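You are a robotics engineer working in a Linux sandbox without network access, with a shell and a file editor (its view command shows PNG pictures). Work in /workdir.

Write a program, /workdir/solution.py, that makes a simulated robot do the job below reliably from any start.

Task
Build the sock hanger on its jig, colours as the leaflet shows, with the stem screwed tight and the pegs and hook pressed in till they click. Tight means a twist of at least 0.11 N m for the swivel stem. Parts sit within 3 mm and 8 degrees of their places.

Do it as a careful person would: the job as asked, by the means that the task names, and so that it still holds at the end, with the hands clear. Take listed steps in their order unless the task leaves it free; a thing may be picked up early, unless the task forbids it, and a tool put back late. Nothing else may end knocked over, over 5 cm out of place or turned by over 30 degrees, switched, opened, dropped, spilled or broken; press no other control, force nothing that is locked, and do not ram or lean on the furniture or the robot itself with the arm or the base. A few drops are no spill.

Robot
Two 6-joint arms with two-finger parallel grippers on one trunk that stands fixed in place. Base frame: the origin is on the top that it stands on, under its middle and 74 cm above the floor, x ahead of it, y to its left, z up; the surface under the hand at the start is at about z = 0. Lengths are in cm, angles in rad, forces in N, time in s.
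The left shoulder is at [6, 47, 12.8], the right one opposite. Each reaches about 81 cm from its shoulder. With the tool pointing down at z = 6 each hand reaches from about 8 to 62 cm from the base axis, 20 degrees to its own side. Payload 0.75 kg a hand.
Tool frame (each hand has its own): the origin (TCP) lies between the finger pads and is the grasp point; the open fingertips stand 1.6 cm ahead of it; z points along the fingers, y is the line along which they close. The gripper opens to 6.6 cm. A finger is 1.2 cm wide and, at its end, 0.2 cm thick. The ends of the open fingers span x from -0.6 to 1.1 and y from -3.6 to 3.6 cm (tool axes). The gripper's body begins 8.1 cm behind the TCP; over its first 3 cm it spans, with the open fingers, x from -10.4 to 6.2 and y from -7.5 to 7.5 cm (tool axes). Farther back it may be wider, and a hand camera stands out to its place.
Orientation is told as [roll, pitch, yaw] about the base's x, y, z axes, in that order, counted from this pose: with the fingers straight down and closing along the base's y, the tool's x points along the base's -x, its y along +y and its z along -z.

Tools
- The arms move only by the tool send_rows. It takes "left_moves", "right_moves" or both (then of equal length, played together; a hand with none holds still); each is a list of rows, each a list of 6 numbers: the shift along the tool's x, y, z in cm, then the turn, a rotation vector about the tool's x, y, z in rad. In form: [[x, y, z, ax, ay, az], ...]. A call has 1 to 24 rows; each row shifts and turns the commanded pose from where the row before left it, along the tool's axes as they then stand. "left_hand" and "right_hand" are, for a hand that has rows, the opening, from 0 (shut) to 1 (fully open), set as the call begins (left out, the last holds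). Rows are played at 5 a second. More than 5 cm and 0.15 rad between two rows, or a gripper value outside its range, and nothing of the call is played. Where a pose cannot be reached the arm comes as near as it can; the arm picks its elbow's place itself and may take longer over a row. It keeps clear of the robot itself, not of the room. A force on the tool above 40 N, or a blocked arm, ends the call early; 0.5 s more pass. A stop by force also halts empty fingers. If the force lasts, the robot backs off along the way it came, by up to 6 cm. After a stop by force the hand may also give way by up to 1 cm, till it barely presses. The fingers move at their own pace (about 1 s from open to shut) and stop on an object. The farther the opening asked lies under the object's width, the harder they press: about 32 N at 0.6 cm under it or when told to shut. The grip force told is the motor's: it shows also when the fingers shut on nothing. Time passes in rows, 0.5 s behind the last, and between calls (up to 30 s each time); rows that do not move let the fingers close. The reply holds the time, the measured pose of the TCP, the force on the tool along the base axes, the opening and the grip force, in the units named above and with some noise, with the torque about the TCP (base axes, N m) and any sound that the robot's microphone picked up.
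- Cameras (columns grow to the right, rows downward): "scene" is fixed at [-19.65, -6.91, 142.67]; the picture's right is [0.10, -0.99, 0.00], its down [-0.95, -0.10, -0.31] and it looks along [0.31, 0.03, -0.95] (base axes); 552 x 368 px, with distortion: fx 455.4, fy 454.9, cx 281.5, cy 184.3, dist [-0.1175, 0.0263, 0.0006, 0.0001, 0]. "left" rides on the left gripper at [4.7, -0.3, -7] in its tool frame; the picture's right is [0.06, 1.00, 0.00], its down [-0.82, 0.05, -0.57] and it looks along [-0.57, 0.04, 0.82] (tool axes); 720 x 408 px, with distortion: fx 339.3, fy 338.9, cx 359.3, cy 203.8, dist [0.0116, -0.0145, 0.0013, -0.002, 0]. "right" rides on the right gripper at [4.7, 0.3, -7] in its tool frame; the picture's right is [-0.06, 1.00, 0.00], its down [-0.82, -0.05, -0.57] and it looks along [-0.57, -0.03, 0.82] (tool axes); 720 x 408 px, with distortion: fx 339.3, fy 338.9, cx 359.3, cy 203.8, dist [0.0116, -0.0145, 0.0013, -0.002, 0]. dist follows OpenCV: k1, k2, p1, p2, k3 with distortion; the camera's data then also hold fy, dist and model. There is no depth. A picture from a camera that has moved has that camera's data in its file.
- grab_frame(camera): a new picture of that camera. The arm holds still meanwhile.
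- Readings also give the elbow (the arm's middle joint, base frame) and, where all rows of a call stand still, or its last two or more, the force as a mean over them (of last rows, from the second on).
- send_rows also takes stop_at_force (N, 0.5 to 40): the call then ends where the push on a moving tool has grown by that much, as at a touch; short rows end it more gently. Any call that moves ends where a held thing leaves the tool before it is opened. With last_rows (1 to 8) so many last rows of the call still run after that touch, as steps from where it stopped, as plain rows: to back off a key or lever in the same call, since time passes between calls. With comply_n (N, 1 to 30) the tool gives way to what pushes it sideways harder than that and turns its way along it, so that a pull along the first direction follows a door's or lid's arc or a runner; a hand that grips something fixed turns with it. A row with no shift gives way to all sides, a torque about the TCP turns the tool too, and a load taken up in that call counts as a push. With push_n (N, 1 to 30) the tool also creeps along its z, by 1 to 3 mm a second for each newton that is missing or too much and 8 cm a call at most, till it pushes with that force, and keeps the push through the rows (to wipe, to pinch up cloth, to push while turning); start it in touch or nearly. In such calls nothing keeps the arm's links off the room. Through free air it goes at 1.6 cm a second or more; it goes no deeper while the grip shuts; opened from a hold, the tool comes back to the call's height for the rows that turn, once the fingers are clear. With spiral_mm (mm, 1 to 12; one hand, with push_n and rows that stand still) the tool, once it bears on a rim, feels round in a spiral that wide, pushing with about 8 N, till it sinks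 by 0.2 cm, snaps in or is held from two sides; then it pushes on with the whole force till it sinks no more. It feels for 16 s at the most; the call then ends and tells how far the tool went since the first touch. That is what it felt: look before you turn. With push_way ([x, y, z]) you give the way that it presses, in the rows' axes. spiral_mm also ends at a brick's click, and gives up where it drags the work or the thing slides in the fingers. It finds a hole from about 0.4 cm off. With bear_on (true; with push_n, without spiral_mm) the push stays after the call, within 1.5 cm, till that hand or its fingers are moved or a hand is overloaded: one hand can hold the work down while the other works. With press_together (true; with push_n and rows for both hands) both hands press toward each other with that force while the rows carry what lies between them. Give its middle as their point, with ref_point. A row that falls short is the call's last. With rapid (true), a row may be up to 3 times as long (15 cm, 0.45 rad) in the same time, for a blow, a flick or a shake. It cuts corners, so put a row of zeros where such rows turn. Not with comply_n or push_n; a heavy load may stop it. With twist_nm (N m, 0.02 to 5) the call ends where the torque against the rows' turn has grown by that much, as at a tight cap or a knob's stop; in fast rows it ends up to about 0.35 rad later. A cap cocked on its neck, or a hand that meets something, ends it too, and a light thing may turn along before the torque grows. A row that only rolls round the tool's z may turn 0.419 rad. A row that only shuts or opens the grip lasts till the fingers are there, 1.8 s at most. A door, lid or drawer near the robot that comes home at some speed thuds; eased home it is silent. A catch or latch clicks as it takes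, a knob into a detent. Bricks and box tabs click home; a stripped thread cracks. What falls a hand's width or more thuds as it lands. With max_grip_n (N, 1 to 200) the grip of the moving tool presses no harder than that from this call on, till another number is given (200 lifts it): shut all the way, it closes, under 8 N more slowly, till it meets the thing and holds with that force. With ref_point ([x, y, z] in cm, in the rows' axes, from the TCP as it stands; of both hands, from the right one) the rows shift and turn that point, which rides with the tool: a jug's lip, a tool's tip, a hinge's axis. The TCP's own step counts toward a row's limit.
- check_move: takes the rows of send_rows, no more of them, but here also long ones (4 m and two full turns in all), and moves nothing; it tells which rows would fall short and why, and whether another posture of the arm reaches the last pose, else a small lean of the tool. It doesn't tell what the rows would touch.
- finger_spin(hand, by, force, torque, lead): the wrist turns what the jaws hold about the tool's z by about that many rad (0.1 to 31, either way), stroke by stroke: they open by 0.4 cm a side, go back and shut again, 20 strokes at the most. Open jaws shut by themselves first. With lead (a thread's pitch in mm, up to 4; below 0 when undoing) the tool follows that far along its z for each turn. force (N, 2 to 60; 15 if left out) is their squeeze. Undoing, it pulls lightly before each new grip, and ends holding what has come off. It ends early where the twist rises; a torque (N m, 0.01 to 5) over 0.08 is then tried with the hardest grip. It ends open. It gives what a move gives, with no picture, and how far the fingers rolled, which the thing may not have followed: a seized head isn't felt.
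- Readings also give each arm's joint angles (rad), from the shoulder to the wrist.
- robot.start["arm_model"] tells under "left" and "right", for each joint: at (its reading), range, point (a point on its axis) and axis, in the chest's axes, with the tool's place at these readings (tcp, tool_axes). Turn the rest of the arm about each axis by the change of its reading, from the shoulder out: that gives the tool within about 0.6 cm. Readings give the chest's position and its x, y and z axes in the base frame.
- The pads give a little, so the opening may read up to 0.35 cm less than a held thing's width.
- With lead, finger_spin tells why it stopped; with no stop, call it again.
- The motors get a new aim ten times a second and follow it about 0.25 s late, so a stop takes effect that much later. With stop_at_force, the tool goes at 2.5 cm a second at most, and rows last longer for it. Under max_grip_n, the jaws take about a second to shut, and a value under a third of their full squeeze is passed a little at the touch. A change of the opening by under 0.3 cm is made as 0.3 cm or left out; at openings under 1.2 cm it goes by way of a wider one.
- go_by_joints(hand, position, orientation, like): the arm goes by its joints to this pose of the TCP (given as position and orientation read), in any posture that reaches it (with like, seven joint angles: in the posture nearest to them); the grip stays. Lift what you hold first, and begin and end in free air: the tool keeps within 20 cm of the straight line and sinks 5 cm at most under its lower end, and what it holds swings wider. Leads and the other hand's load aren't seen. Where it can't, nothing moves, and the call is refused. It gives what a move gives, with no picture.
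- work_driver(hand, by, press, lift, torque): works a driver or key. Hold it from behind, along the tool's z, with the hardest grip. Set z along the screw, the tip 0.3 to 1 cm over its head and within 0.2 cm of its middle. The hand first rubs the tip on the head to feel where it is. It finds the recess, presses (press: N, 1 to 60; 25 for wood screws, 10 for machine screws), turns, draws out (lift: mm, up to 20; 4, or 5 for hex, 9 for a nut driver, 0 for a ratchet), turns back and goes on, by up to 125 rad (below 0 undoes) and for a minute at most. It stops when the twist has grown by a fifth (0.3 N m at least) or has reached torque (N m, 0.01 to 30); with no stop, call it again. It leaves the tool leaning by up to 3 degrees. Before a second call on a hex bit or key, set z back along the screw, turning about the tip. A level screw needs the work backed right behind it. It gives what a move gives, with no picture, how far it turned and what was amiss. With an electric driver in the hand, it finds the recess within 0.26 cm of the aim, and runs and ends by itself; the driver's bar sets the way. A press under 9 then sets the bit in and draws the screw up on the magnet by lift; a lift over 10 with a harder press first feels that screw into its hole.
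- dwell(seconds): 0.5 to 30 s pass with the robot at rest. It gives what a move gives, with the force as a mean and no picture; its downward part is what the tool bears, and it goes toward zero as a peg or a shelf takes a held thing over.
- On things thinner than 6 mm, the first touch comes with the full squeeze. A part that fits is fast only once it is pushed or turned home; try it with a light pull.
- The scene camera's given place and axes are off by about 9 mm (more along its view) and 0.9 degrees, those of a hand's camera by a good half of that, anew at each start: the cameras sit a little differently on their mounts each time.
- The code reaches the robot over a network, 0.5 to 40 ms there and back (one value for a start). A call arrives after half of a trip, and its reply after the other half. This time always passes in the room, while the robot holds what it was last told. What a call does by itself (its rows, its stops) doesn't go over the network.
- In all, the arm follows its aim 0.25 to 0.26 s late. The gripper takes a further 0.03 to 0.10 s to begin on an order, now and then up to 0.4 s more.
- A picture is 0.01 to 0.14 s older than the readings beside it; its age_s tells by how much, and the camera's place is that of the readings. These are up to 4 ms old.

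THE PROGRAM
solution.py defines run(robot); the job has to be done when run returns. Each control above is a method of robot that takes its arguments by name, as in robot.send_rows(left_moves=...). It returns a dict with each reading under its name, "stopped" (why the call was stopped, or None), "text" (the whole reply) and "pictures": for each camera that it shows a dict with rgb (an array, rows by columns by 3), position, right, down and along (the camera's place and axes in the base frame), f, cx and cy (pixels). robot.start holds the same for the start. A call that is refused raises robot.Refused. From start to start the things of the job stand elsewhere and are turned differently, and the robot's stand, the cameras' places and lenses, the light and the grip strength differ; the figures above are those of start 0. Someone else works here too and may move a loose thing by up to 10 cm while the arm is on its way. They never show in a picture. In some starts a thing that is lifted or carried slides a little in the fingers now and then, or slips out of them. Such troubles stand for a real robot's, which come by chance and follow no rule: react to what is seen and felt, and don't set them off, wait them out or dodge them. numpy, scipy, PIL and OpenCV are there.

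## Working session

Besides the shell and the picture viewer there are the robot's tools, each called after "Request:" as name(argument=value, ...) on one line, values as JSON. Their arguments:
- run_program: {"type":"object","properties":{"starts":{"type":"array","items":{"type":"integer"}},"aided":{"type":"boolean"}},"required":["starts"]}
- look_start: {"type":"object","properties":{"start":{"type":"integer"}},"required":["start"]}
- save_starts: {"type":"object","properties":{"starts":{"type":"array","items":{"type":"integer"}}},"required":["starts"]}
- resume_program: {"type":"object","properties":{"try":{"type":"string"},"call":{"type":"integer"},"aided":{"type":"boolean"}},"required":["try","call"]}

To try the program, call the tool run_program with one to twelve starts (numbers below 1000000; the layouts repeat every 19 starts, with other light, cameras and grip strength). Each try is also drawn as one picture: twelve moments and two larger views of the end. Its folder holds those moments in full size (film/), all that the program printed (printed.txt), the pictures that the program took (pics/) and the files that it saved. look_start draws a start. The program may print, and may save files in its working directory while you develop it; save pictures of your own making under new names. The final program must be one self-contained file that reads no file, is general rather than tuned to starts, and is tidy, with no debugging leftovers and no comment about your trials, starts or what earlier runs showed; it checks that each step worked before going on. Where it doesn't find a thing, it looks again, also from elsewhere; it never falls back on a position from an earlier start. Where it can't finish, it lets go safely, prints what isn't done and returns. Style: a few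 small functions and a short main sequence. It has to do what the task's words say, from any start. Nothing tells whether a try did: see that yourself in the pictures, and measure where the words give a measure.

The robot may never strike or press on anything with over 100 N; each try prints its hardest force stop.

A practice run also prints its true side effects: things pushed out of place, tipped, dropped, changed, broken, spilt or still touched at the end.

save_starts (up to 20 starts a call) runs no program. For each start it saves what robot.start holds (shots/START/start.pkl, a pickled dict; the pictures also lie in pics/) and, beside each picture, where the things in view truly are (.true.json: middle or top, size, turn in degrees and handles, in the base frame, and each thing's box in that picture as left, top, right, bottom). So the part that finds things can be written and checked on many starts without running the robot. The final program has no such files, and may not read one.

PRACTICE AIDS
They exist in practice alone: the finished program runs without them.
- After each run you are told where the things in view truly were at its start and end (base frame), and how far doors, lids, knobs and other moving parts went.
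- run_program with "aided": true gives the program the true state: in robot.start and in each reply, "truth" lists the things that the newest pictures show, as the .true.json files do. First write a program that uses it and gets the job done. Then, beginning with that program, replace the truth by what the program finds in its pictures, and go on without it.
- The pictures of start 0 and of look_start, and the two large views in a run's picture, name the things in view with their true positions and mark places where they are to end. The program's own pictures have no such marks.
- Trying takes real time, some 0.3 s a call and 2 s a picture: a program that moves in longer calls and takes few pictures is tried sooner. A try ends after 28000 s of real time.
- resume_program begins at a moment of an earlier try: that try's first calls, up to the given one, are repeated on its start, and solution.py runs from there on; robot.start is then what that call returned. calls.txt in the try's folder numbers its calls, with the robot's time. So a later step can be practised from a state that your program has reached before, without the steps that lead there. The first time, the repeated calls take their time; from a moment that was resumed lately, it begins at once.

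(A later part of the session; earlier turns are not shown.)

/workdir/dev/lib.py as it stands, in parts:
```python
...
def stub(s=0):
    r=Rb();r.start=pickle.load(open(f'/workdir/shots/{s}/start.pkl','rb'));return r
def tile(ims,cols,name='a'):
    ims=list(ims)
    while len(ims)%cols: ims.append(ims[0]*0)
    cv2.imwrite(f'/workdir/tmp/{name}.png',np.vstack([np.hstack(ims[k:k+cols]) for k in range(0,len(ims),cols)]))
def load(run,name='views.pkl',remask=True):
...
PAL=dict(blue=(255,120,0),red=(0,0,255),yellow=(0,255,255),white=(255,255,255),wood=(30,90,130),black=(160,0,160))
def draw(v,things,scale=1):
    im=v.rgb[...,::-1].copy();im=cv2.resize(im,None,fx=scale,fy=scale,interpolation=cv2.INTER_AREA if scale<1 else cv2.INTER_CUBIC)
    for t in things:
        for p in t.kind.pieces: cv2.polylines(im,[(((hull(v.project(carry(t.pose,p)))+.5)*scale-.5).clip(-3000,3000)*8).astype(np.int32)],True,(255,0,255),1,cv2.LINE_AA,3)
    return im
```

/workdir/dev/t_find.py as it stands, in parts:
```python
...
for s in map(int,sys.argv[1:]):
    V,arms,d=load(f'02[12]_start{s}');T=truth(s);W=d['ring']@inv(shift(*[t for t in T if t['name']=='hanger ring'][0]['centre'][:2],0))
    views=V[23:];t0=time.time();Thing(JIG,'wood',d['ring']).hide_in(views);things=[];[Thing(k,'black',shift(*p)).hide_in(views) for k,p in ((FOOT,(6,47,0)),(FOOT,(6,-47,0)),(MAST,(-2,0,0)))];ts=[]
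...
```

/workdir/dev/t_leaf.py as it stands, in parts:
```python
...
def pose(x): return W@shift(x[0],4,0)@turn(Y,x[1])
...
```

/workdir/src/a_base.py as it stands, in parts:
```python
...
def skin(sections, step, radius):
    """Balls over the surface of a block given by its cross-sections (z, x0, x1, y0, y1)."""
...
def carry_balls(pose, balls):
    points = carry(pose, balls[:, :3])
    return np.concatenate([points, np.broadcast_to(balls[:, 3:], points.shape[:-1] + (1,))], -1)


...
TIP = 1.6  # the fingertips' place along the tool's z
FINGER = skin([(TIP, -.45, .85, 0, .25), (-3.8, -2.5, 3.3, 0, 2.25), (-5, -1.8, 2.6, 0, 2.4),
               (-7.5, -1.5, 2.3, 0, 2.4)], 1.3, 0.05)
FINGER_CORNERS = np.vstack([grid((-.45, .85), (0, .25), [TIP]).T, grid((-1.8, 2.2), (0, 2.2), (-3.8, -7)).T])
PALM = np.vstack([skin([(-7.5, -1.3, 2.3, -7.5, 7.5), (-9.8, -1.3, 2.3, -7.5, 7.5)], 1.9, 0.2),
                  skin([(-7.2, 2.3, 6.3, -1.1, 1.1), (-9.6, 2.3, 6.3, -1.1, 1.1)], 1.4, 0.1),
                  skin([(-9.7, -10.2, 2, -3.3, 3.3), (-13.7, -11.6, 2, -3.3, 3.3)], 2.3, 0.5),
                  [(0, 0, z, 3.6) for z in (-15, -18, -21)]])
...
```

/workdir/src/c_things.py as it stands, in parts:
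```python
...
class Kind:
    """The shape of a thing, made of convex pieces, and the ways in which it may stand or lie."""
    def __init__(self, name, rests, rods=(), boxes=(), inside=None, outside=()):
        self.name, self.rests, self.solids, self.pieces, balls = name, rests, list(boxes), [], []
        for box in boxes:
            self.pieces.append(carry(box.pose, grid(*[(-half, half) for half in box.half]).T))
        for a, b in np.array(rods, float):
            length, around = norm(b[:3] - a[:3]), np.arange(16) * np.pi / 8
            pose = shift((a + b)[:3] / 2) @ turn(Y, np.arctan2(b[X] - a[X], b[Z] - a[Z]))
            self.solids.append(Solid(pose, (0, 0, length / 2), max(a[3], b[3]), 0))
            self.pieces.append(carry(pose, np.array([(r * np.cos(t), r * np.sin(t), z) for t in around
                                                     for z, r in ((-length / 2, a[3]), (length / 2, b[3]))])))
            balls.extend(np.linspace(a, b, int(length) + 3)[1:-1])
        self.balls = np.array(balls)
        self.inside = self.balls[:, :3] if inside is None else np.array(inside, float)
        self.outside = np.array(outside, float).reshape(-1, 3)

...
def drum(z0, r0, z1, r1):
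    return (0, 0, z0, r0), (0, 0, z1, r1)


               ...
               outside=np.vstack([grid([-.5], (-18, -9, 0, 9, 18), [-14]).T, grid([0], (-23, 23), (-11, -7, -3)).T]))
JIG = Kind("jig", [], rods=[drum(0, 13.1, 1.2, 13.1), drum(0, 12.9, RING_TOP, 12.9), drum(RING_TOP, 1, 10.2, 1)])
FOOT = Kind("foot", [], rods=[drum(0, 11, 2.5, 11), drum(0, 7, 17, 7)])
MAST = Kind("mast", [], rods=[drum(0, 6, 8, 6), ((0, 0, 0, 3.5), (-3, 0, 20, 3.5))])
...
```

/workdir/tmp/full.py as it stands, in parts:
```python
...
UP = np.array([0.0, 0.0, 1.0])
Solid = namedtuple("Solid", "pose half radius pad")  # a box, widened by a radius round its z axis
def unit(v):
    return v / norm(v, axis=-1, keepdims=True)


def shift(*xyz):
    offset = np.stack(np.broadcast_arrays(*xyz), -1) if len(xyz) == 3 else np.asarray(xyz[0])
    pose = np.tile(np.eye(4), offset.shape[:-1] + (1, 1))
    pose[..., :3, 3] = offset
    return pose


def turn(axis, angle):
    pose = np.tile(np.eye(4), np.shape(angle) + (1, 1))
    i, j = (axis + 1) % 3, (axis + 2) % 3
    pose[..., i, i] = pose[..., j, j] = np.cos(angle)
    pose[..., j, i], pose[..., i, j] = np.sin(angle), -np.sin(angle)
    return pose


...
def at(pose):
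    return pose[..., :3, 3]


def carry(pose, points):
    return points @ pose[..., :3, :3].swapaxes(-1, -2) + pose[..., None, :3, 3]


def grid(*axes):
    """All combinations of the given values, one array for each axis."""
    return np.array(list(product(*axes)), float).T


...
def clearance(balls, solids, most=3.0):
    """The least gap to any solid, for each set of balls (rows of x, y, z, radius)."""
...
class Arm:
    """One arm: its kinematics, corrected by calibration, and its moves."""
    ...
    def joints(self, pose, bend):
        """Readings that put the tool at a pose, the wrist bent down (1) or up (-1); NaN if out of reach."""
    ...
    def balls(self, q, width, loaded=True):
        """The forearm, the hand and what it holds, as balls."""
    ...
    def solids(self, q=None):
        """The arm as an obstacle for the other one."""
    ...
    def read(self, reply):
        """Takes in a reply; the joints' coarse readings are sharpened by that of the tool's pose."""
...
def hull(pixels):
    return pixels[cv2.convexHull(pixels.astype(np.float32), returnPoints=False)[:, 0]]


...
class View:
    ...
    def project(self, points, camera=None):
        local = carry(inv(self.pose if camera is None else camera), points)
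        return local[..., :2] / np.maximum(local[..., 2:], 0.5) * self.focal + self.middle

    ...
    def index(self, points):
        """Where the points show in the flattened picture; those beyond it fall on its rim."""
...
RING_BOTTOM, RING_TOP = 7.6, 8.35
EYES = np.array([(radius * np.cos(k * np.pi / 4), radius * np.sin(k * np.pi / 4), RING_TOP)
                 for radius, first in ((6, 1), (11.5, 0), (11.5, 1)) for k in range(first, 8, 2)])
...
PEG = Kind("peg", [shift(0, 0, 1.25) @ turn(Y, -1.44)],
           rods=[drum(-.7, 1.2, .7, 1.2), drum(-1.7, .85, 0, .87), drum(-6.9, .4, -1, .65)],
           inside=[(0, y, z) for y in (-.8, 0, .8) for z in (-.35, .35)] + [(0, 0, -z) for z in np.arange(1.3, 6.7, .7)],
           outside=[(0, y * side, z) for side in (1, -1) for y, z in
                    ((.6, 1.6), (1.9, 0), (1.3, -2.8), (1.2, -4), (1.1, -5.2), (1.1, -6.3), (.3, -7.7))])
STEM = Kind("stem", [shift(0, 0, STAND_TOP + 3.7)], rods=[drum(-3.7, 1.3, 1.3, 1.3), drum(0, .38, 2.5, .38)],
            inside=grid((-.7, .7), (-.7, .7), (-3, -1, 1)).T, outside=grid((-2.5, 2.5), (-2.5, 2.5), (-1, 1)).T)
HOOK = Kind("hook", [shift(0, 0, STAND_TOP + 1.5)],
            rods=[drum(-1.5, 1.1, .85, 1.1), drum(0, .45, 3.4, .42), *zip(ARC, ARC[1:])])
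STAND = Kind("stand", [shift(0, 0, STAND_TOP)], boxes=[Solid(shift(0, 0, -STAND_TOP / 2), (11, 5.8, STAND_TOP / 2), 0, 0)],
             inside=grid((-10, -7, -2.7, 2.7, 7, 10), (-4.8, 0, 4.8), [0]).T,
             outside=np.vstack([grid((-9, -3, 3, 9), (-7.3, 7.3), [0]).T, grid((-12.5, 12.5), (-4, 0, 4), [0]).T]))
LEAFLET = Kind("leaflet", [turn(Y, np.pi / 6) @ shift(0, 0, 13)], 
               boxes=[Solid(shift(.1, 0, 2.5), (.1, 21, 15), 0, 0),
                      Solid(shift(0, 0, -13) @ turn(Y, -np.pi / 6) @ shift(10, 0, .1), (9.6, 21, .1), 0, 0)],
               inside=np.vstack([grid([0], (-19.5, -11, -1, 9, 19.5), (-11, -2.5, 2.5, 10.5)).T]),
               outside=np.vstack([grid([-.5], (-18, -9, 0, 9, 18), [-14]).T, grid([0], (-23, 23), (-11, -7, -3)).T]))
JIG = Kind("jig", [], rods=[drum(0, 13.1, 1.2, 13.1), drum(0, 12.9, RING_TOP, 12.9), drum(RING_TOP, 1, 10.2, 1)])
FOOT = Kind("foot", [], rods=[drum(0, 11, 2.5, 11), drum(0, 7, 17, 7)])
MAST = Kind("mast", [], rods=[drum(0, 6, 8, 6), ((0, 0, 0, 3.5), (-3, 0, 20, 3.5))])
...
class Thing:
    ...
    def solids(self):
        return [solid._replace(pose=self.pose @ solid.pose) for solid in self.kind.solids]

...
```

```bash
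cd /workdir; cat > dev/t_grasp.py <<'E'
exec(open('dev/lib.py').read())
r=stub(0);arms=[Arm(r,'left'),Arm(r,'right')];K={k.name:k for k in (PEG,STEM,HOOK,STAND,LEAFLET)}
ROOM=[Solid(shift(30,0,-5),(90,90,5),0,-.3),Solid(shift(30,-67,50),(90,10,50),0,0)]
def hold(t): return shift(.2,0,.9)@turn(Y,np.pi+t)
def best(p,S,tilts,skews,width):
    spin,tilt,skew=grid(np.radians(np.arange(-30,31,10))+np.pi,np.radians(tilts),np.radians(skews))
    tool=shift(at(p.pose))@turn(Z,skew)@shift(-at(p.pose))@p.pose@turn(Z,spin)@inv(hold(tilt))
    P=tool@shift(0,0,np.array([0,-2,-4.5,-8]))[:,None];b=(-9,)
    for A in arms:
      for bend in (1,-1):
        q=A.joints(P,bend);ok=(np.abs(q[...,4])>.2).all(0)
        if ok.any():
            c=clearance(A.balls(q[:,ok],width),S).min(0);k=c.argmax();b=max(b,(round(c[k],2),A.side[0],*[int(round(np.degrees(x[ok][k]))) for x in (spin-np.pi,tilt,skew)]))
    return b
for s in range(12):
    th,ring=pickle.load(open(f'tmp/things{s}.pkl','rb'));th=[Thing(K[k],c,P) for k,c,P in th]+[Thing(JIG,'',ring),Thing(FOOT,'',shift(6,47,0)),Thing(FOOT,'',shift(6,-47,0)),Thing(MAST,'',shift(-2,0,0))]
    t0=time.time()
    for p in th:
        if p.kind is not PEG: continue
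        S=ROOM+[x for t in th if t is not p and norm(at(t.pose)-at(p.pose))<45 for x in t.solids()]
        a=best(p,S,[48,56,64,72],[0],3.4)
        if a[0]<.4:
            print(s,p.colour,at(p.pose)[:2],a,best(p,S,[48,56,64,72],[-30,-15,15,30],3.8),best(p,S,[80,90,100,110,120],[0],3.4),best(p,S,[60,70,82,95,110],[-90,-60,-30,30,60,90],4))
print(time.time()-t0)
E
python dev/t_grasp.py | sed 's/np.float64//g'
```

```text
0 red [ 40.16 -14.03] ((0.08), 'r', 20, 72, 0) ((0.34), 'r', 10, 72, -30) ((0.4), 'r', 10, 90, 0) ((0.79), 'r', 0, 82, 60)
0 red [23.47 36.38] ((-1.88), 'l', -10, 72, 0) ((0.02), 'l', 20, 72, -30) ((-0.07), 'l', 20, 80, 0) ((0.6), 'l', 0, 60, -60)
0 red [33.27 16.74] ((-0.19), 'l', 10, 72, 0) ((-0.22), 'l', 10, 72, 15) ((0.08), 'l', 10, 90, 0) ((0.79), 'l', 0, 82, 90)
0 red [ 11.06 -11.08] ((0.31), 'r', -10, 72, 0) ((0.69), 'r', 0, 72, 30) ((0.77), 'r', 0, 80, 0) ((0.79), 'r', 0, 82, -90)
0 yellow [41.78 15.82] ((0.23), 'l', -10, 64, 0) ((0.69), 'l', 0, 72, 30) ((0.26), 'l', -10, 90, 0) ((0.79), 'l', 0, 82, 30)
0 yellow [ 41.97 -28.92] ((-0.38), 'r', -30, 72, 0) ((-0.42), 'r', -30, 48, 30) ((-0.28), 'r', -30, 100, 0) ((0.43), 'r', 0, 60, 90)
0 yellow [45.64 32.96] ((-0.16), 'l', 30, 72, 0) ((-0.04), 'l', 20, 72, -30) ((-0.09), 'l', 30, 80, 0) ((0.53), 'l', 0, 70, -60)
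0 yellow [ 28.89 -18.17] ((-0.45), 'r', 30, 72, 0) ((-0.5), 'r', 30, 72, 15) ((-0.81), 'r', 20, 80, 0) ((-0.32), 'r', 20, 82, 30)
0 white [ 17.78 -36.37] ((-0.97), 'r', 30, 72, 0) ((-0.32), 'r', 30, 64, -15) ((-0.22), 'r', -30, 100, 0) ((0.42), 'r', -10, 82, 60)
1 red [ 17.16 -31.79] ((0.08), 'r', 20, 72, 0) ((0.55), 'r', 0, 48, -30) ((0.72), 'r', 0, 90, 0) ((0.68), 'r', 0, 95, 60)
1 red [ 38.4  -42.09] ((-1.71), 'r', -20, 72, 0) ((-1.56), 'r', -30, 72, 30) ((0.09), 'r', 10, 110, 0) ((-0.33), 'r', 20, 95, -30)
1 yellow [ 34.28 -42.22] ((-0.94), 'r', 30, 64, 0) ((-1.06), 'r', 20, 48, -15) ((-0.91), 'r', 20, 90, 0) ((-0.45), 'r', 0, 95, 90)
1 yellow [11.15 18.02] ((-0.26), 'r', 20, 56, 0) ((-0.36), 'l', 30, 64, -30) ((-0.29), 'l', 30, 80, 0) ((0.46), 'l', 0, 110, 90)
1 white [33.53 11.5 ] ((-0.79), 'l', 0, 64, 0) ((-0.41), 'l', -10, 72, -30) ((-0.79), 'l', 20, 100, 0) ((-0.22), 'l', 20, 60, -90)
1 white [18.66 13.85] ((-1.0), 'r', -30, 72, 0) ((-1.08), 'r', -30, 48, 30) ((-0.96), 'r', -30, 80, 0) ((0.1), 'r', -10, 110, -90)
2 red [ 40.96 -15.38] ((-1.97), 'r', -30, 72, 0) ((-1.86), 'r', 30, 72, -30) ((-0.27), 'r', -10, 100, 0) ((-1.09), 'r', 20, 95, -30)
2 red [ 33.73 -11.09] ((-0.75), 'r', 20, 72, 0) ((-0.6), 'r', -20, 72, 30) ((0.12), 'r', -10, 90, 0) ((0.34), 'r', 0, 95, 30)
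2 red [17.24 39.13] ((-1.94), 'l', 30, 72, 0) ((0.08), 'l', 10, 72, -30) ((-0.03), 'l', -20, 110, 0) ((0.52), 'l', 0, 110, 60)
2 yellow [40.18 40.67] ((-0.6), 'l', -30, 72, 0) ((-0.26), 'l', -30, 72, 30) ((0.58), 'l', 0, 110, 0) ((0.58), 'l', 0, 110, -30)
2 yellow [22.78 40.48] ((-0.21), 'l', 30, 72, 0) ((0.34), 'l', 10, 72, 30) ((0.72), 'l', 0, 90, 0) ((0.79), 'l', 0, 82, 30)
2 yellow [ 21.01 -28.43] ((0.09), 'r', 10, 48, 0) ((0.18), 'r', -10, 64, -30) ((0.1), 'r', 20, 90, 0) ((0.58), 'r', 0, 110, 60)
2 white [53.74 -1.06] ((-2.14), 'l', -30, 64, 0) ((-0.68), 'l', -30, 72, -15) ((0.04), 'r', 10, 110, 0) ((0.2), 'r', -10, 110, 60)
2 white [17.88 32.52] ((-2.36), 'l', 30, 72, 0) ((0.32), 'l', -10, 72, 30) ((0.4), 'l', -10, 90, 0) ((0.79), 'l', 0, 82, -90)
2 white [43.02 22.39] ((-0.23), 'l', 20, 72, 0) ((-0.26), 'l', 10, 56, -30) ((-0.09), 'l', 20, 80, 0) ((0.05), 'l', 20, 82, 30)
3 red [26.26 24.44] ((-1.63), 'l', 30, 72, 0) ((-1.42), 'l', 0, 72, 30) ((-0.6), 'l', 0, 120, 0) ((0.01), 'l', -10, 110, 30)
3 red [ 21.8  -21.35] ((0.37), 'r', -10, 72, 0) ((0.58), 'r', 0, 56, 30) ((0.45), 'r', -10, 80, 0) ((0.79), 'r', 0, 82, -90)
3 yellow [ 40.72 -35.89] ((-0.16), 'r', 30, 72, 0) ((0.02), 'r', 20, 72, -30) ((0.27), 'r', 10, 100, 0) ((0.68), 'r', 0, 95, 60)
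3 yellow [23.91 42.93] ((0.37), 'l', 10, 72, 0) ((0.69), 'l', 0, 72, -30) ((0.45), 'l', 10, 80, 0) ((0.79), 'l', 0, 82, -60)
3 yellow [48.39 28.94] ((-0.61), 'l', -20, 72, 0) ((-0.13), 'l', -20, 72, 15) ((-0.13), 'l', -20, 90, 0) ((0.58), 'l', 0, 110, -60)
3 white [ 25.01 -38.73] ((0.37), 'r', 10, 72, 0) ((0.69), 'r', 0, 72, -30) ((0.77), 'r', 0, 80, 0) ((0.79), 'r', 0, 82, -60)
3 white [37.71 23.76] ((-1.28), 'l', 10, 72, 0) ((-0.91), 'l', 30, 72, 30) ((-0.88), 'l', 10, 90, 0) ((-0.07), 'l', 0, 70, -90)
3 white [19.34 -7.7 ] ((0.07), 'r', -20, 72, 0) ((0.11), 'r', -10, 56, 30) ((0.05), 'r', -20, 80, 0) ((0.79), 'r', 0, 82, 90)
4 red [ 50.96 -10.81] ((-0.53), 'r', 20, 72, 0) ((0.34), 'r', 10, 72, -15) ((0.72), 'r', 0, 90, 0) ((0.79), 'r', 0, 82, -90)
4 red [ 42.94 -13.02] ((-0.72), 'r', -10, 72, 0) ((-0.4), 'r', -10, 72, -15) ((-0.44), 'r', -10, 80, 0) ((0.5), 'r', 0, 70, 60)
4 red [55.44 30.14] ((-0.34), 'l', -10, 48, 0) ((-0.03), 'l', 10, 48, 30) ((-0.35), 'l', 0, 120, 0) ((0.53), 'l', 0, 82, 90)
4 yellow [ 31.36 -10.57] ((0.03), 'r', -10, 72, 0) ((0.01), 'r', -10, 72, 15) ((-0.1), 'r', -10, 80, 0) ((0.46), 'r', 0, 82, -90)
4 yellow [ 36.85 -31.61] ((-0.51), 'r', 30, 72, 0) ((-0.44), 'r', 20, 64, -30) ((0.22), 'r', 0, 120, 0) ((0.51), 'r', 0, 95, 60)
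4 yellow [28.47 30.79] ((-0.64), 'l', -30, 72, 0) ((-0.74), 'l', -30, 64, 15) ((-0.56), 'l', -30, 90, 0) ((0.57), 'l', 0, 110, -90)
4 yellow [44.95 26.91] ((-1.66), 'l', 30, 72, 0) ((-1.76), 'l', 30, 72, 15) ((-0.84), 'l', 20, 110, 0) ((-0.22), 'l', 0, 110, 60)
4 white [ 39.45 -34.14] ((0.08), 'r', -20, 72, 0) ((0.69), 'r', 0, 72, -30) ((0.38), 'r', -10, 90, 0) ((0.79), 'r', 0, 82, -60)
4 white [40.34 41.96] ((-0.3), 'l', -30, 72, 0) ((0.13), 'l', -30, 72, 30) ((0.98), 'l', -10, 110, 0) ((1.57), 'l', 0, 110, -30)
4 white [37.41 22.98] ((-0.5), 'l', 10, 72, 0) ((-0.54), 'l', 30, 64, 30) ((-0.69), 'l', 10, 80, 0) ((-0.02), 'l', 10, 95, 90)
5 red [ 47.51 -38.71] ((-0.42), 'r', -10, 72, 0) ((-0.11), 'r', -20, 72, 15) ((0.11), 'r', -20, 80, 0) ((0.68), 'r', 0, 70, 90)
5 red [ 19.68 -24.72] ((0.37), 'r', -10, 72, 0) ((0.69), 'r', 0, 72, 15) ((0.77), 'r', 0, 80, 0) ((0.79), 'r', 0, 82, 30)
5 red [53.86 24.61] ((0.37), 'l', -10, 72, 0) ((0.69), 'l', 0, 72, 15) ((0.77), 'l', 0, 80, 0) ((0.79), 'l', 0, 82, -60)
5 white [ 20.6 -44.1] ((-2.78), 'r', 10, 72, 0) ((-2.14), 'r', -30, 72, 30) ((0.72), 'r', 0, 90, 0) ((0.79), 'r', 0, 82, 90)
5 white [ 26.1  -43.06] ((-0.41), 'r', 10, 72, 0) ((0.02), 'r', 20, 72, 15) ((0.48), 'r', 0, 80, 0) ((0.79), 'r', 0, 82, 30)
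5 white [29.83 34.37] ((0.08), 'l', -20, 72, 0) ((0.2), 'l', -10, 48, 30) ((-0.09), 'l', -30, 80, 0) ((0.6), 'l', 0, 60, 60)
6 red [ 20.83 -15.44] ((0.37), 'r', -10, 72, 0) ((0.69), 'r', 0, 72, -30) ((0.77), 'r', 0, 80, 0) ((0.79), 'r', 0, 82, -30)
6 red [ 46.53 -24.03] ((0.08), 'r', -20, 72, 0) ((0.34), 'r', -10, 72, 30) ((0.58), 'r', 0, 110, 0) ((0.68), 'r', 0, 70, 90)
6 yellow [ 37.17 -14.11] ((-0.69), 'r', 30, 64, 0) ((-0.81), 'r', 10, 48, -30) ((-1.48), 'r', 10, 80, 0) ((-0.08), 'r', 10, 95, 60)
6 yellow [20.79 16.8 ] ((-1.03), 'l', -20, 72, 0) ((-0.61), 'l', 0, 72, -30) ((-0.48), 'l', -30, 80, 0) ((-0.03), 'l', -20, 70, 60)
6 yellow [22.7  15.56] ((-0.67), 'l', 0, 72, 0) ((-0.72), 'l', -20, 72, -15) ((-0.58), 'r', -20, 120, 0) ((-0.37), 'l', -30, 95, -30)
6 yellow [ 11.44 -22.03] ((0.37), 'r', 10, 72, 0) ((0.69), 'r', 0, 72, -30) ((0.77), 'r', 0, 80, 0) ((0.79), 'r', 0, 82, -60)
6 white [ 42.82 -16.87] ((0.31), 'r', 10, 64, 0) ((0.2), 'r', 10, 48, -15) ((-0.89), 'r', 30, 80, 0) ((0.06), 'r', 0, 82, 30)
7 red [40.46 16.56] ((0.3), 'l', 0, 72, 0) ((0.69), 'l', 0, 72, 15) ((0.35), 'l', -10, 80, 0) ((0.79), 'l', 0, 82, 60)
7 red [33.82 37.39] ((-0.57), 'l', -20, 72, 0) ((0.34), 'l', 10, 72, -30) ((0.72), 'l', 0, 90, 0) ((0.79), 'l', 0, 82, -30)
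7 red [ 32.21 -19.26] ((-2.81), 'r', -10, 72, 0) ((-2.52), 'r', -30, 72, 15) ((-1.31), 'r', 0, 100, 0) ((-1.77), 'r', 0, 110, -30)
7 yellow [25.77 16.9 ] ((-0.66), 'l', -10, 64, 0) ((-0.22), 'l', 0, 72, -30) ((-0.03), 'l', 20, 110, 0) ((0.5), 'l', 0, 82, -60)
7 yellow [17.06 23.76] ((-0.47), 'l', 30, 72, 0) ((-0.44), 'l', 30, 56, -30) ((-0.27), 'l', 30, 110, 0) ((0.4), 'l', 0, 110, 90)
7 white [ 42.75 -36.55] ((0.37), 'r', 10, 72, 0) ((0.55), 'r', 0, 48, -30) ((0.58), 'r', 0, 100, 0) ((0.79), 'r', 0, 82, -90)
7 white [47.11  1.  ] ((-0.28), 'r', -30, 48, 0) ((-0.28), 'r', -20, 48, 15) ((0.2), 'l', -10, 120, 0) ((-0.02), 'r', -20, 82, -60)
8 red [ 26.78 -12.73] ((-0.0), 'r', 20, 64, 0) ((0.2), 'r', 10, 48, 30) ((-0.01), 'r', -10, 90, 0) ((0.75), 'r', 0, 82, 90)
8 red [20.05 23.07] ((0.32), 'l', -10, 72, 0) ((0.61), 'l', 0, 72, -30) ((0.72), 'l', 0, 90, 0) ((0.79), 'l', 0, 82, -60)
8 red [21.85 27.33] ((-0.02), 'l', 20, 72, 0) ((-0.07), 'l', 20, 64, -15) ((0.1), 'l', 20, 90, 0) ((0.58), 'l', 0, 95, 90)
8 yellow [24.32 38.77] ((-0.66), 'l', -30, 56, 0) ((-0.54), 'l', 30, 72, -30) ((-0.5), 'l', 30, 90, 0) ((0.68), 'l', 0, 70, -60)
8 yellow [53.11 -8.68] ((-2.24), 'r', 10, 72, 0) ((-0.9), 'r', 10, 72, -30) ((-0.53), 'r', 10, 100, 0) ((-0.29), 'r', 30, 82, -30)
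8 yellow [54.39 -6.21] ((-3.42), 'l', -10, 56, 0) ((-2.82), 'l', 0, 56, 15) ((-0.97), 'r', -20, 100, 0) ((-0.76), 'r', -10, 95, 90)
8 white [ 20.78 -15.06] ((0.37), 'r', -10, 72, 0) ((0.69), 'r', 0, 72, -15) ((0.64), 'r', 0, 100, 0) ((0.79), 'r', 0, 82, -30)
8 white [ 17.94 -13.3 ] ((0.15), 'r', -10, 72, 0) ((0.08), 'r', 10, 56, 30) ((0.17), 'r', -10, 90, 0) ((0.79), 'r', 0, 82, 60)
8 white [26.55 20.71] ((-0.0), 'l', 30, 72, 0) ((0.54), 'l', 10, 72, -15) ((0.71), 'l', 10, 90, 0) ((0.71), 'l', 10, 95, 30)
9 red [ 27.18 -44.9 ] ((-0.59), 'r', -10, 72, 0) ((-0.43), 'r', -20, 72, -30) ((-0.32), 'r', -10, 80, 0) ((0.11), 'r', 10, 95, -90)
9 red [45.58 13.13] ((0.29), 'l', 0, 72, 0) ((0.23), 'l', 10, 56, 30) ((0.45), 'l', 10, 80, 0) ((0.79), 'l', 0, 82, -90)
9 yellow [ 36.56 -43.26] ((-1.18), 'r', -30, 72, 0) ((-0.95), 'r', -20, 56, 30) ((-1.21), 'r', -20, 90, 0) ((-0.34), 'r', -30, 95, -60)
9 yellow [49.46 25.26] ((0.24), 'l', 10, 72, 0) ((0.54), 'l', 0, 48, -30) ((0.2), 'l', 10, 80, 0) ((0.68), 'l', 0, 70, -90)
9 white [ 22.7  -42.51] ((-1.11), 'r', 0, 72, 0) ((-0.43), 'r', 30, 48, 30) ((-0.47), 'r', -10, 100, 0) ((0.68), 'r', 0, 95, -60)
9 white [ 41.56 -48.47] ((-0.77), 'r', 20, 72, 0) ((0.06), 'r', 10, 72, -15) ((-0.33), 'r', 10, 90, 0) ((0.3), 'r', -10, 70, -90)
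9 white [36.54 30.2 ] ((-2.23), 'l', 20, 72, 0) ((-1.87), 'l', 30, 72, -30) ((-0.03), 'l', 20, 110, 0) ((-0.51), 'l', -30, 110, 30)
10 red [ 39.9  -35.76] ((-0.66), 'r', 30, 72, 0) ((-0.26), 'r', 30, 72, -30) ((0.44), 'r', 0, 120, 0) ((0.08), 'r', 20, 82, -60)
10 red [ 12.7 -25.2] ((0.02), 'r', 10, 72, 0) ((0.32), 'r', 0, 72, 15) ((-0.04), 'r', 10, 80, 0) ((0.26), 'r', -10, 82, 30)
10 red [25.86 15.15] ((-0.26), 'l', 30, 72, 0) ((-0.26), 'l', 30, 72, -15) ((-0.09), 'l', 30, 80, 0) ((0.02), 'l', 20, 82, 30)
10 yellow [ 42.98 -34.91] ((0.08), 'r', -20, 72, 0) ((0.02), 'r', -20, 72, -15) ((0.16), 'r', -20, 80, 0) ((0.6), 'r', 0, 60, 90)
10 yellow [ 15.68 -22.3 ] ((-0.5), 'r', -30, 72, 0) ((0.09), 'r', -10, 72, -30) ((0.52), 'r', 0, 100, 0) ((0.44), 'r', 0, 110, -60)
10 yellow [51.61 12.92] (-9,) ((0.34), 'l', 10, 72, -30) ((0.72), 'l', 0, 90, 0) ((0.79), 'l', 0, 82, -90)
10 white [ 13.32 -33.09] ((0.37), 'r', -10, 72, 0) ((0.34), 'r', -10, 72, 15) ((0.45), 'r', -10, 80, 0) ((0.58), 'r', 0, 110, -30)
10 white [ 47.68 -29.13] ((0.31), 'r', -10, 64, 0) ((0.58), 'r', 0, 72, -15) ((0.31), 'r', -10, 100, 0) ((0.68), 'r', 0, 82, 90)
10 white [48.65 19.96] ((-0.6), 'l', 30, 72, 0) ((-0.47), 'l', 30, 72, -30) ((-0.04), 'l', 20, 90, 0) ((-0.13), 'l', -10, 110, 90)
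11 red [ 24.84 -31.36] ((0.08), 'r', -20, 72, 0) ((0.27), 'r', -10, 64, 30) ((0.16), 'r', -20, 80, 0) ((0.68), 'r', 0, 70, 60)
11 red [18.12 38.43] ((-0.54), 'l', 10, 48, 0) ((-0.35), 'l', 20, 48, 15) ((-1.13), 'l', 10, 110, 0) ((-0.04), 'l', 20, 95, 90)
11 red [ 52.04 -22.96] ((0.37), 'r', 10, 72, 0) ((0.69), 'r', 0, 72, -15) ((0.45), 'r', 10, 80, 0) ((0.79), 'r', 0, 82, -30)
11 yellow [ 42.65 -10.81] ((-0.21), 'r', -10, 72, 0) ((0.61), 'r', 0, 72, -30) ((0.36), 'r', 10, 90, 0) ((0.79), 'r', 0, 82, -30)
11 yellow [ 39.89 -30.72] ((-0.56), 'r', 0, 72, 0) ((-0.5), 'r', 30, 72, -30) ((0.58), 'r', 0, 110, 0) ((0.58), 'r', 0, 110, 30)
11 yellow [36.73 23.01] ((-0.84), 'l', -30, 72, 0) ((-0.23), 'l', -20, 72, -30) ((-0.62), 'l', 10, 100, 0) ((0.18), 'l', -10, 82, -30)
11 yellow [52.89 31.43] ((-0.53), 'l', 0, 72, 0) ((0.34), 'l', -10, 72, 30) ((0.64), 'l', 0, 100, 0) ((0.79), 'l', 0, 82, -60)
11 white [ 33.16 -14.42] ((-1.59), 'r', 30, 72, 0) ((-1.4), 'r', 30, 64, -30) ((-1.06), 'r', 20, 90, 0) ((-0.65), 'r', 20, 110, 60)
11 white [31.51 41.87] ((0.08), 'l', -20, 72, 0) ((0.2), 'l', -10, 48, 30) ((0.16), 'l', -20, 80, 0) ((0.68), 'l', 0, 95, -90)
1.3583054542541504
```

```bash
cd /workdir; cat > dev/t_side.py <<'E'
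exec(open('dev/lib.py').read())
K={k.name:k for k in (PEG,STEM,HOOK,STAND,LEAFLET)};C=[]
for s in (0,5,8,9):
    V,arms,d=load(f'02[12]_start{s}');th=[Thing(K[k],c_,P) for k,c_,P in pickle.load(open(f'tmp/things{s}.pkl','rb'))[0]]
    for t in th:
        if t.kind is not STAND: continue
        for v in V[3:]:
            c=at(inv(t.pose)@v.pose)
            for f,(face,n) in enumerate((([0,5.8,-3.7],[0,1,0]),([0,-5.8,-3.7],[0,-1,0]),([11,0,-3.7],[1,0,0]),([-11,0,-3.7],[-1,0,0]))):
                P=carry(t.pose,np.array(face)+np.cross(n,UP)*np.linspace(-1,1,9)[:,None]*(10 if f<2 else 5))
                C.append((f//2,v.clear.ravel()[v.index(P)].mean()**3*unit(c-face)@n/norm(c-face),v,P[4],[t,Thing(JIG,'',d['ring'])]))
ims=[]
for f,n in ((0,4),(1,2)):
    for _,_,v,p,t in sorted([c for c in C if c[0]==f],key=lambda c:-c[1])[:n]:
        ims.append(cv2.getRectSubPix((255*(draw(v,t,1.7)/255)**.6).astype(np.uint8),(600,420),tuple(v.project(p[None])[0]*1.7)))
tile(ims,3)
E
python dev/t_side.py
```

```text
(no output)
```

View /workdir/tmp/a.png

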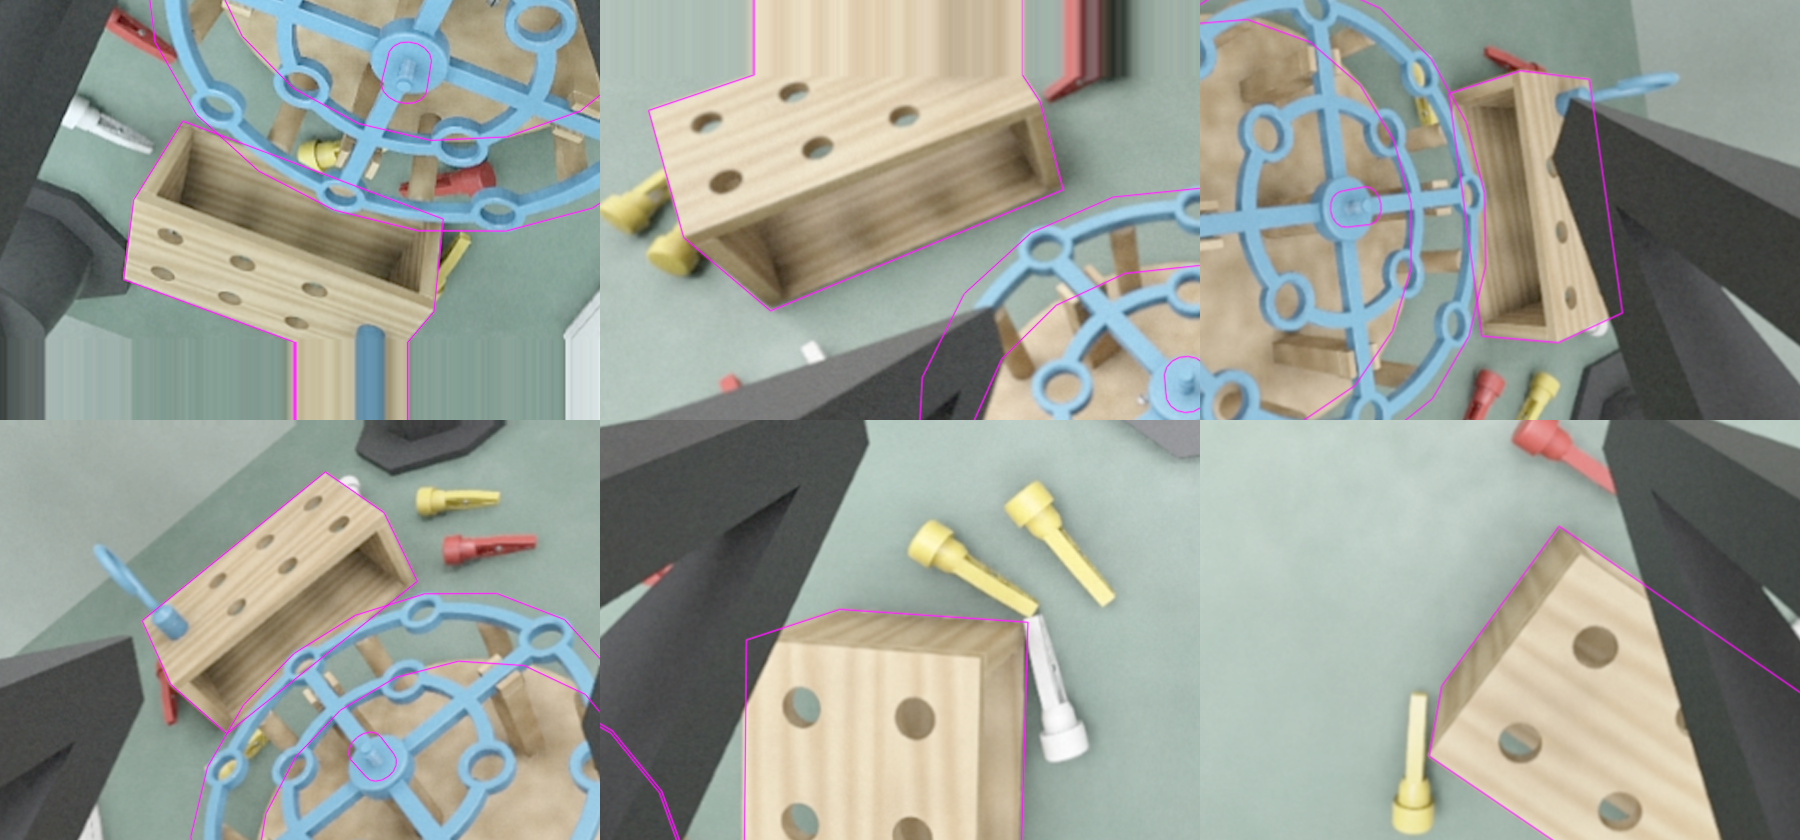

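```bash
cd /workdir; python - <<'E'
s=open('src/c_things.py').read()
a=s.index('JIG = Kind');b=s.index('FOOT = Kind')
s=s[:a]+'''JIG = Kind("jig", [], rods=[drum(0, 13, 1.2, 13), drum(0, 12.05, RING_TOP, 12.05), drum(RING_TOP, .9, 10.2, .9),
                            *[((x, y, RING_BOTTOM, 1.4), (x, y, z, 1.4)) for x, y, z in EYES[4:]]])
'''+s[b:]
s=s.replace("self.solids.append(Solid(pose, (0, 0, length / 2), max(a[3], b[3]), 0))","self.solids.append(Solid(pose, (0, 0, length / 2), (a[3] + b[3]) / 2, 0))")
open('src/c_things.py','w').write(s)
s=open('src/a_base.py').read()
s=s.replace('''FINGER = skin([(TIP, -.45, .85, 0, .25), (-3.8, -2.5, 3.3, 0, 2.25), (-5, -1.8, 2.6, 0, 2.4),
               (-7.5, -1.5, 2.3, 0, 2.4)], 1.3, 0.05)''','''FINGER = skin([(TIP, -.42, .82, 0, .2), (-3.8, -2.1, 2.9, 0, 2.2), (-5, -1.8, 2.6, 0, 2.4),
               (-7.5, -1.5, 2.3, 0, 2.4)], 1.2, 0.02)''')
open('src/a_base.py','w').write(s)
E
cat > dev/t_grasp.py <<'E'
exec(open('dev/lib.py').read())
r=stub(0);arms=[Arm(r,'left'),Arm(r,'right')];K={k.name:k for k in (PEG,STEM,HOOK,STAND,LEAFLET)}
ROOM=[Solid(shift(30,0,-5),(90,90,5),0,0),Solid(shift(30,-67,50),(90,10,50),0,0)]
def hand(w):
    f=FINGER+[0,w/2,0,0];return np.vstack([f,f*[1,-1,1,1],PALM])
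def best(p,S,tilts,skews,sites,depths=(.9,1.2)):
  b=(-9,)
  for along,width in sites:
    spin,tilt,skew,depth=grid(np.radians(np.arange(0,360,10)),np.radians(tilts),np.radians(skews),depths)
    c=p.pose@shift(0,0,-along)
    tool=shift(at(c))@turn(Z,skew)@shift(-at(c))@c@turn(Z,spin)@inv(shift(.2,0,depth)@turn(Y,np.pi+tilt))
    w=width+0*skew
    tips=carry(tool,(FINGER_CORNERS[:4]+[0,width/2,0]))[...,Z].min(-1);tips=np.minimum(tips,carry(tool,(FINGER_CORNERS[:4]+[0,width/2,0])*[1,-1,1])[...,Z].min(-1))
    k=np.flatnonzero((tool[:,Z,Z]<-.72)&(tips>.15));tool=tool[k]
    if not len(k): continue
    B=carry_balls(tool,hand(width));room=np.minimum(clearance(B,S,1.5),clearance(B,p.solids(),1.5)+.4)
    for i in np.argsort(-room)[:60]:
        P=tool[i]@shift(0,0,np.array([0,-1.5,-3,-5,-8]))
        for A,bend in product(arms,(1,-1)):
            q=A.joints(P,bend)
            if (np.abs(q[...,4])>.2).all():
                b=max(b,(round(float(min(room[i],clearance(A.balls(q,width),S).min())),2),along,*[int(round(np.degrees(x[k][i]))) for x in (spin,tilt,skew)],float(depth[k][i])))
        if b[0]>room[i]-.05: break
  return b
out=[]
for s in map(int,sys.argv[1:]):
    th,ring=pickle.load(open(f'tmp/things{s}.pkl','rb'));th=[Thing(K[k],c,P) for k,c,P in th]+[Thing(JIG,'',ring),Thing(FOOT,'',shift(6,47,0)),Thing(FOOT,'',shift(6,-47,0)),Thing(MAST,'',shift(-2,0,0))]
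    line=[]
    for col in ('red','white','yellow'):
      while (P:=[p for p in th if p.kind is PEG and p.colour==col]):
        SS=[ROOM[1:]+[x for t in th if t is not p and norm(at(t.pose)-at(p.pose))<(15 if t.kind is PEG else 45) for x in t.solids()]+[Solid(shift(30,0,-5),(90,90,5),0,-1)] for p in P]
        D=[best(p,S,[50,58,66,74],[0],[(0,3.2)]) for p,S in zip(P,SS)];k=max(range(len(P)),key=lambda k:D[k])
        if D[k][0]>=.25: line.append('D')
        else:
            D=[best(p,S,[t*g for t in (52,67,82,97,112) for g in (1,-1)],[-30,-15,0,15,30],[(0,3.2),(2.4,2.4),(3.6,2.2),(4.8,2.1)]) for p,S in zip(P,SS)];k=max(range(len(P)),key=lambda k:D[k])
            line.append('r' if D[k][0]>=.25 else str((col,*at(P[k].pose)[:2].round().tolist(),*D[k])))
        th.remove(P[k])
    print(s,' '.join(line),flush=True)
E
export OMP_NUM_THREADS=1 OPENBLAS_NUM_THREADS=1; time (python dev/t_grasp.py 0 1 2 3 4 5 > tmp/o1 & python dev/t_grasp.py 6 7 8 9 10 11 > tmp/o2; wait); cat tmp/o1 tmp/o2
```

```text
0 D D r r D D D r D D r ('yellow', 42.0, -29.0, -0.19, 0, 170, 112, -30, 1.2)
1 D D D r D D r ('white', 19.0, 14.0, -0.78, 0, 340, -82, 0, 1.2) D D ('yellow', 11.0, 18.0, 0.01, 0, 10, -52, -30, 1.2) ('yellow', 34.0, -42.0, -0.74, 0, 200, 82, 0, 1.2)
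2 D D r r D D r r D D r r
3 D D D r D D D ('white', 38.0, 24.0, -0.37, 2.4, 190, 82, 0, 1.2) D D r r
4 r r ('red', 43.0, -13.0, -0.03, 0, 170, 82, -15, 1.2) D D D ('white', 37.0, 23.0, 0.19, 0, 210, 67, 30, 1.2) D r r ('yellow', 28.0, 31.0, -0.44, 0, 160, 82, 0, 1.2)
5 D D D r D D r r D D D D
6 D D D D D D D D D r r ('yellow', 37.0, -14.0, 0.13, 0, 200, 82, 30, 1.2)
7 D D r r D D D r D D r ('yellow', 17.0, 24.0, 0.09, 2.4, 180, 112, 30, 1.2)
8 D D D r D D D D D r ('yellow', 53.0, -9.0, 0.21, 2.4, 10, -82, -30, 1.2) ('yellow', 54.0, -6.0, -0.89, 3.6, 350, -112, -15, 1.2)
9 D D D r D r r r D D D ('yellow', 37.0, -43.0, -0.42, 3.6, 180, 97, -30, 1.2)
10 D D D r D D D r D D r r
11 D D r D D D r D r r r
real	0m5.033s
user	0m8.953s
sys	0m0.219s
```

```bash
cd /workdir; cat > dev/t_plan.py <<'E'
exec(open('dev/lib.py').read())
K={k.name:k for k in (PEG,STEM,HOOK,STAND,LEAFLET)};ims=[]
for s in map(int,sys.argv[1:]):
    th,ring=pickle.load(open(f'tmp/things{s}.pkl','rb'));th=[Thing(JIG,'blue',ring)]+[Thing(K[k],c,P) for k,c,P in th][::-1]
    im=np.full((480,840,3),70,np.uint8)
    for t in th:
        for p in t.kind.pieces:
            P=carry(t.pose,p);cv2.fillConvexPoly(im,(hull(np.c_[52.5-P[:,1],64-P[:,0]])*8*8).astype(np.int32),PAL[t.colour] if t.kind is not LEAFLET else (150,150,150),cv2.LINE_AA,3)
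    cv2.putText(im,str(s),(5,25),0,1,(255,255,255));ims.append(im)
tile(ims,2)
E
python dev/t_plan.py 0 1 3 4 8 9
```

```text
(no output)
```

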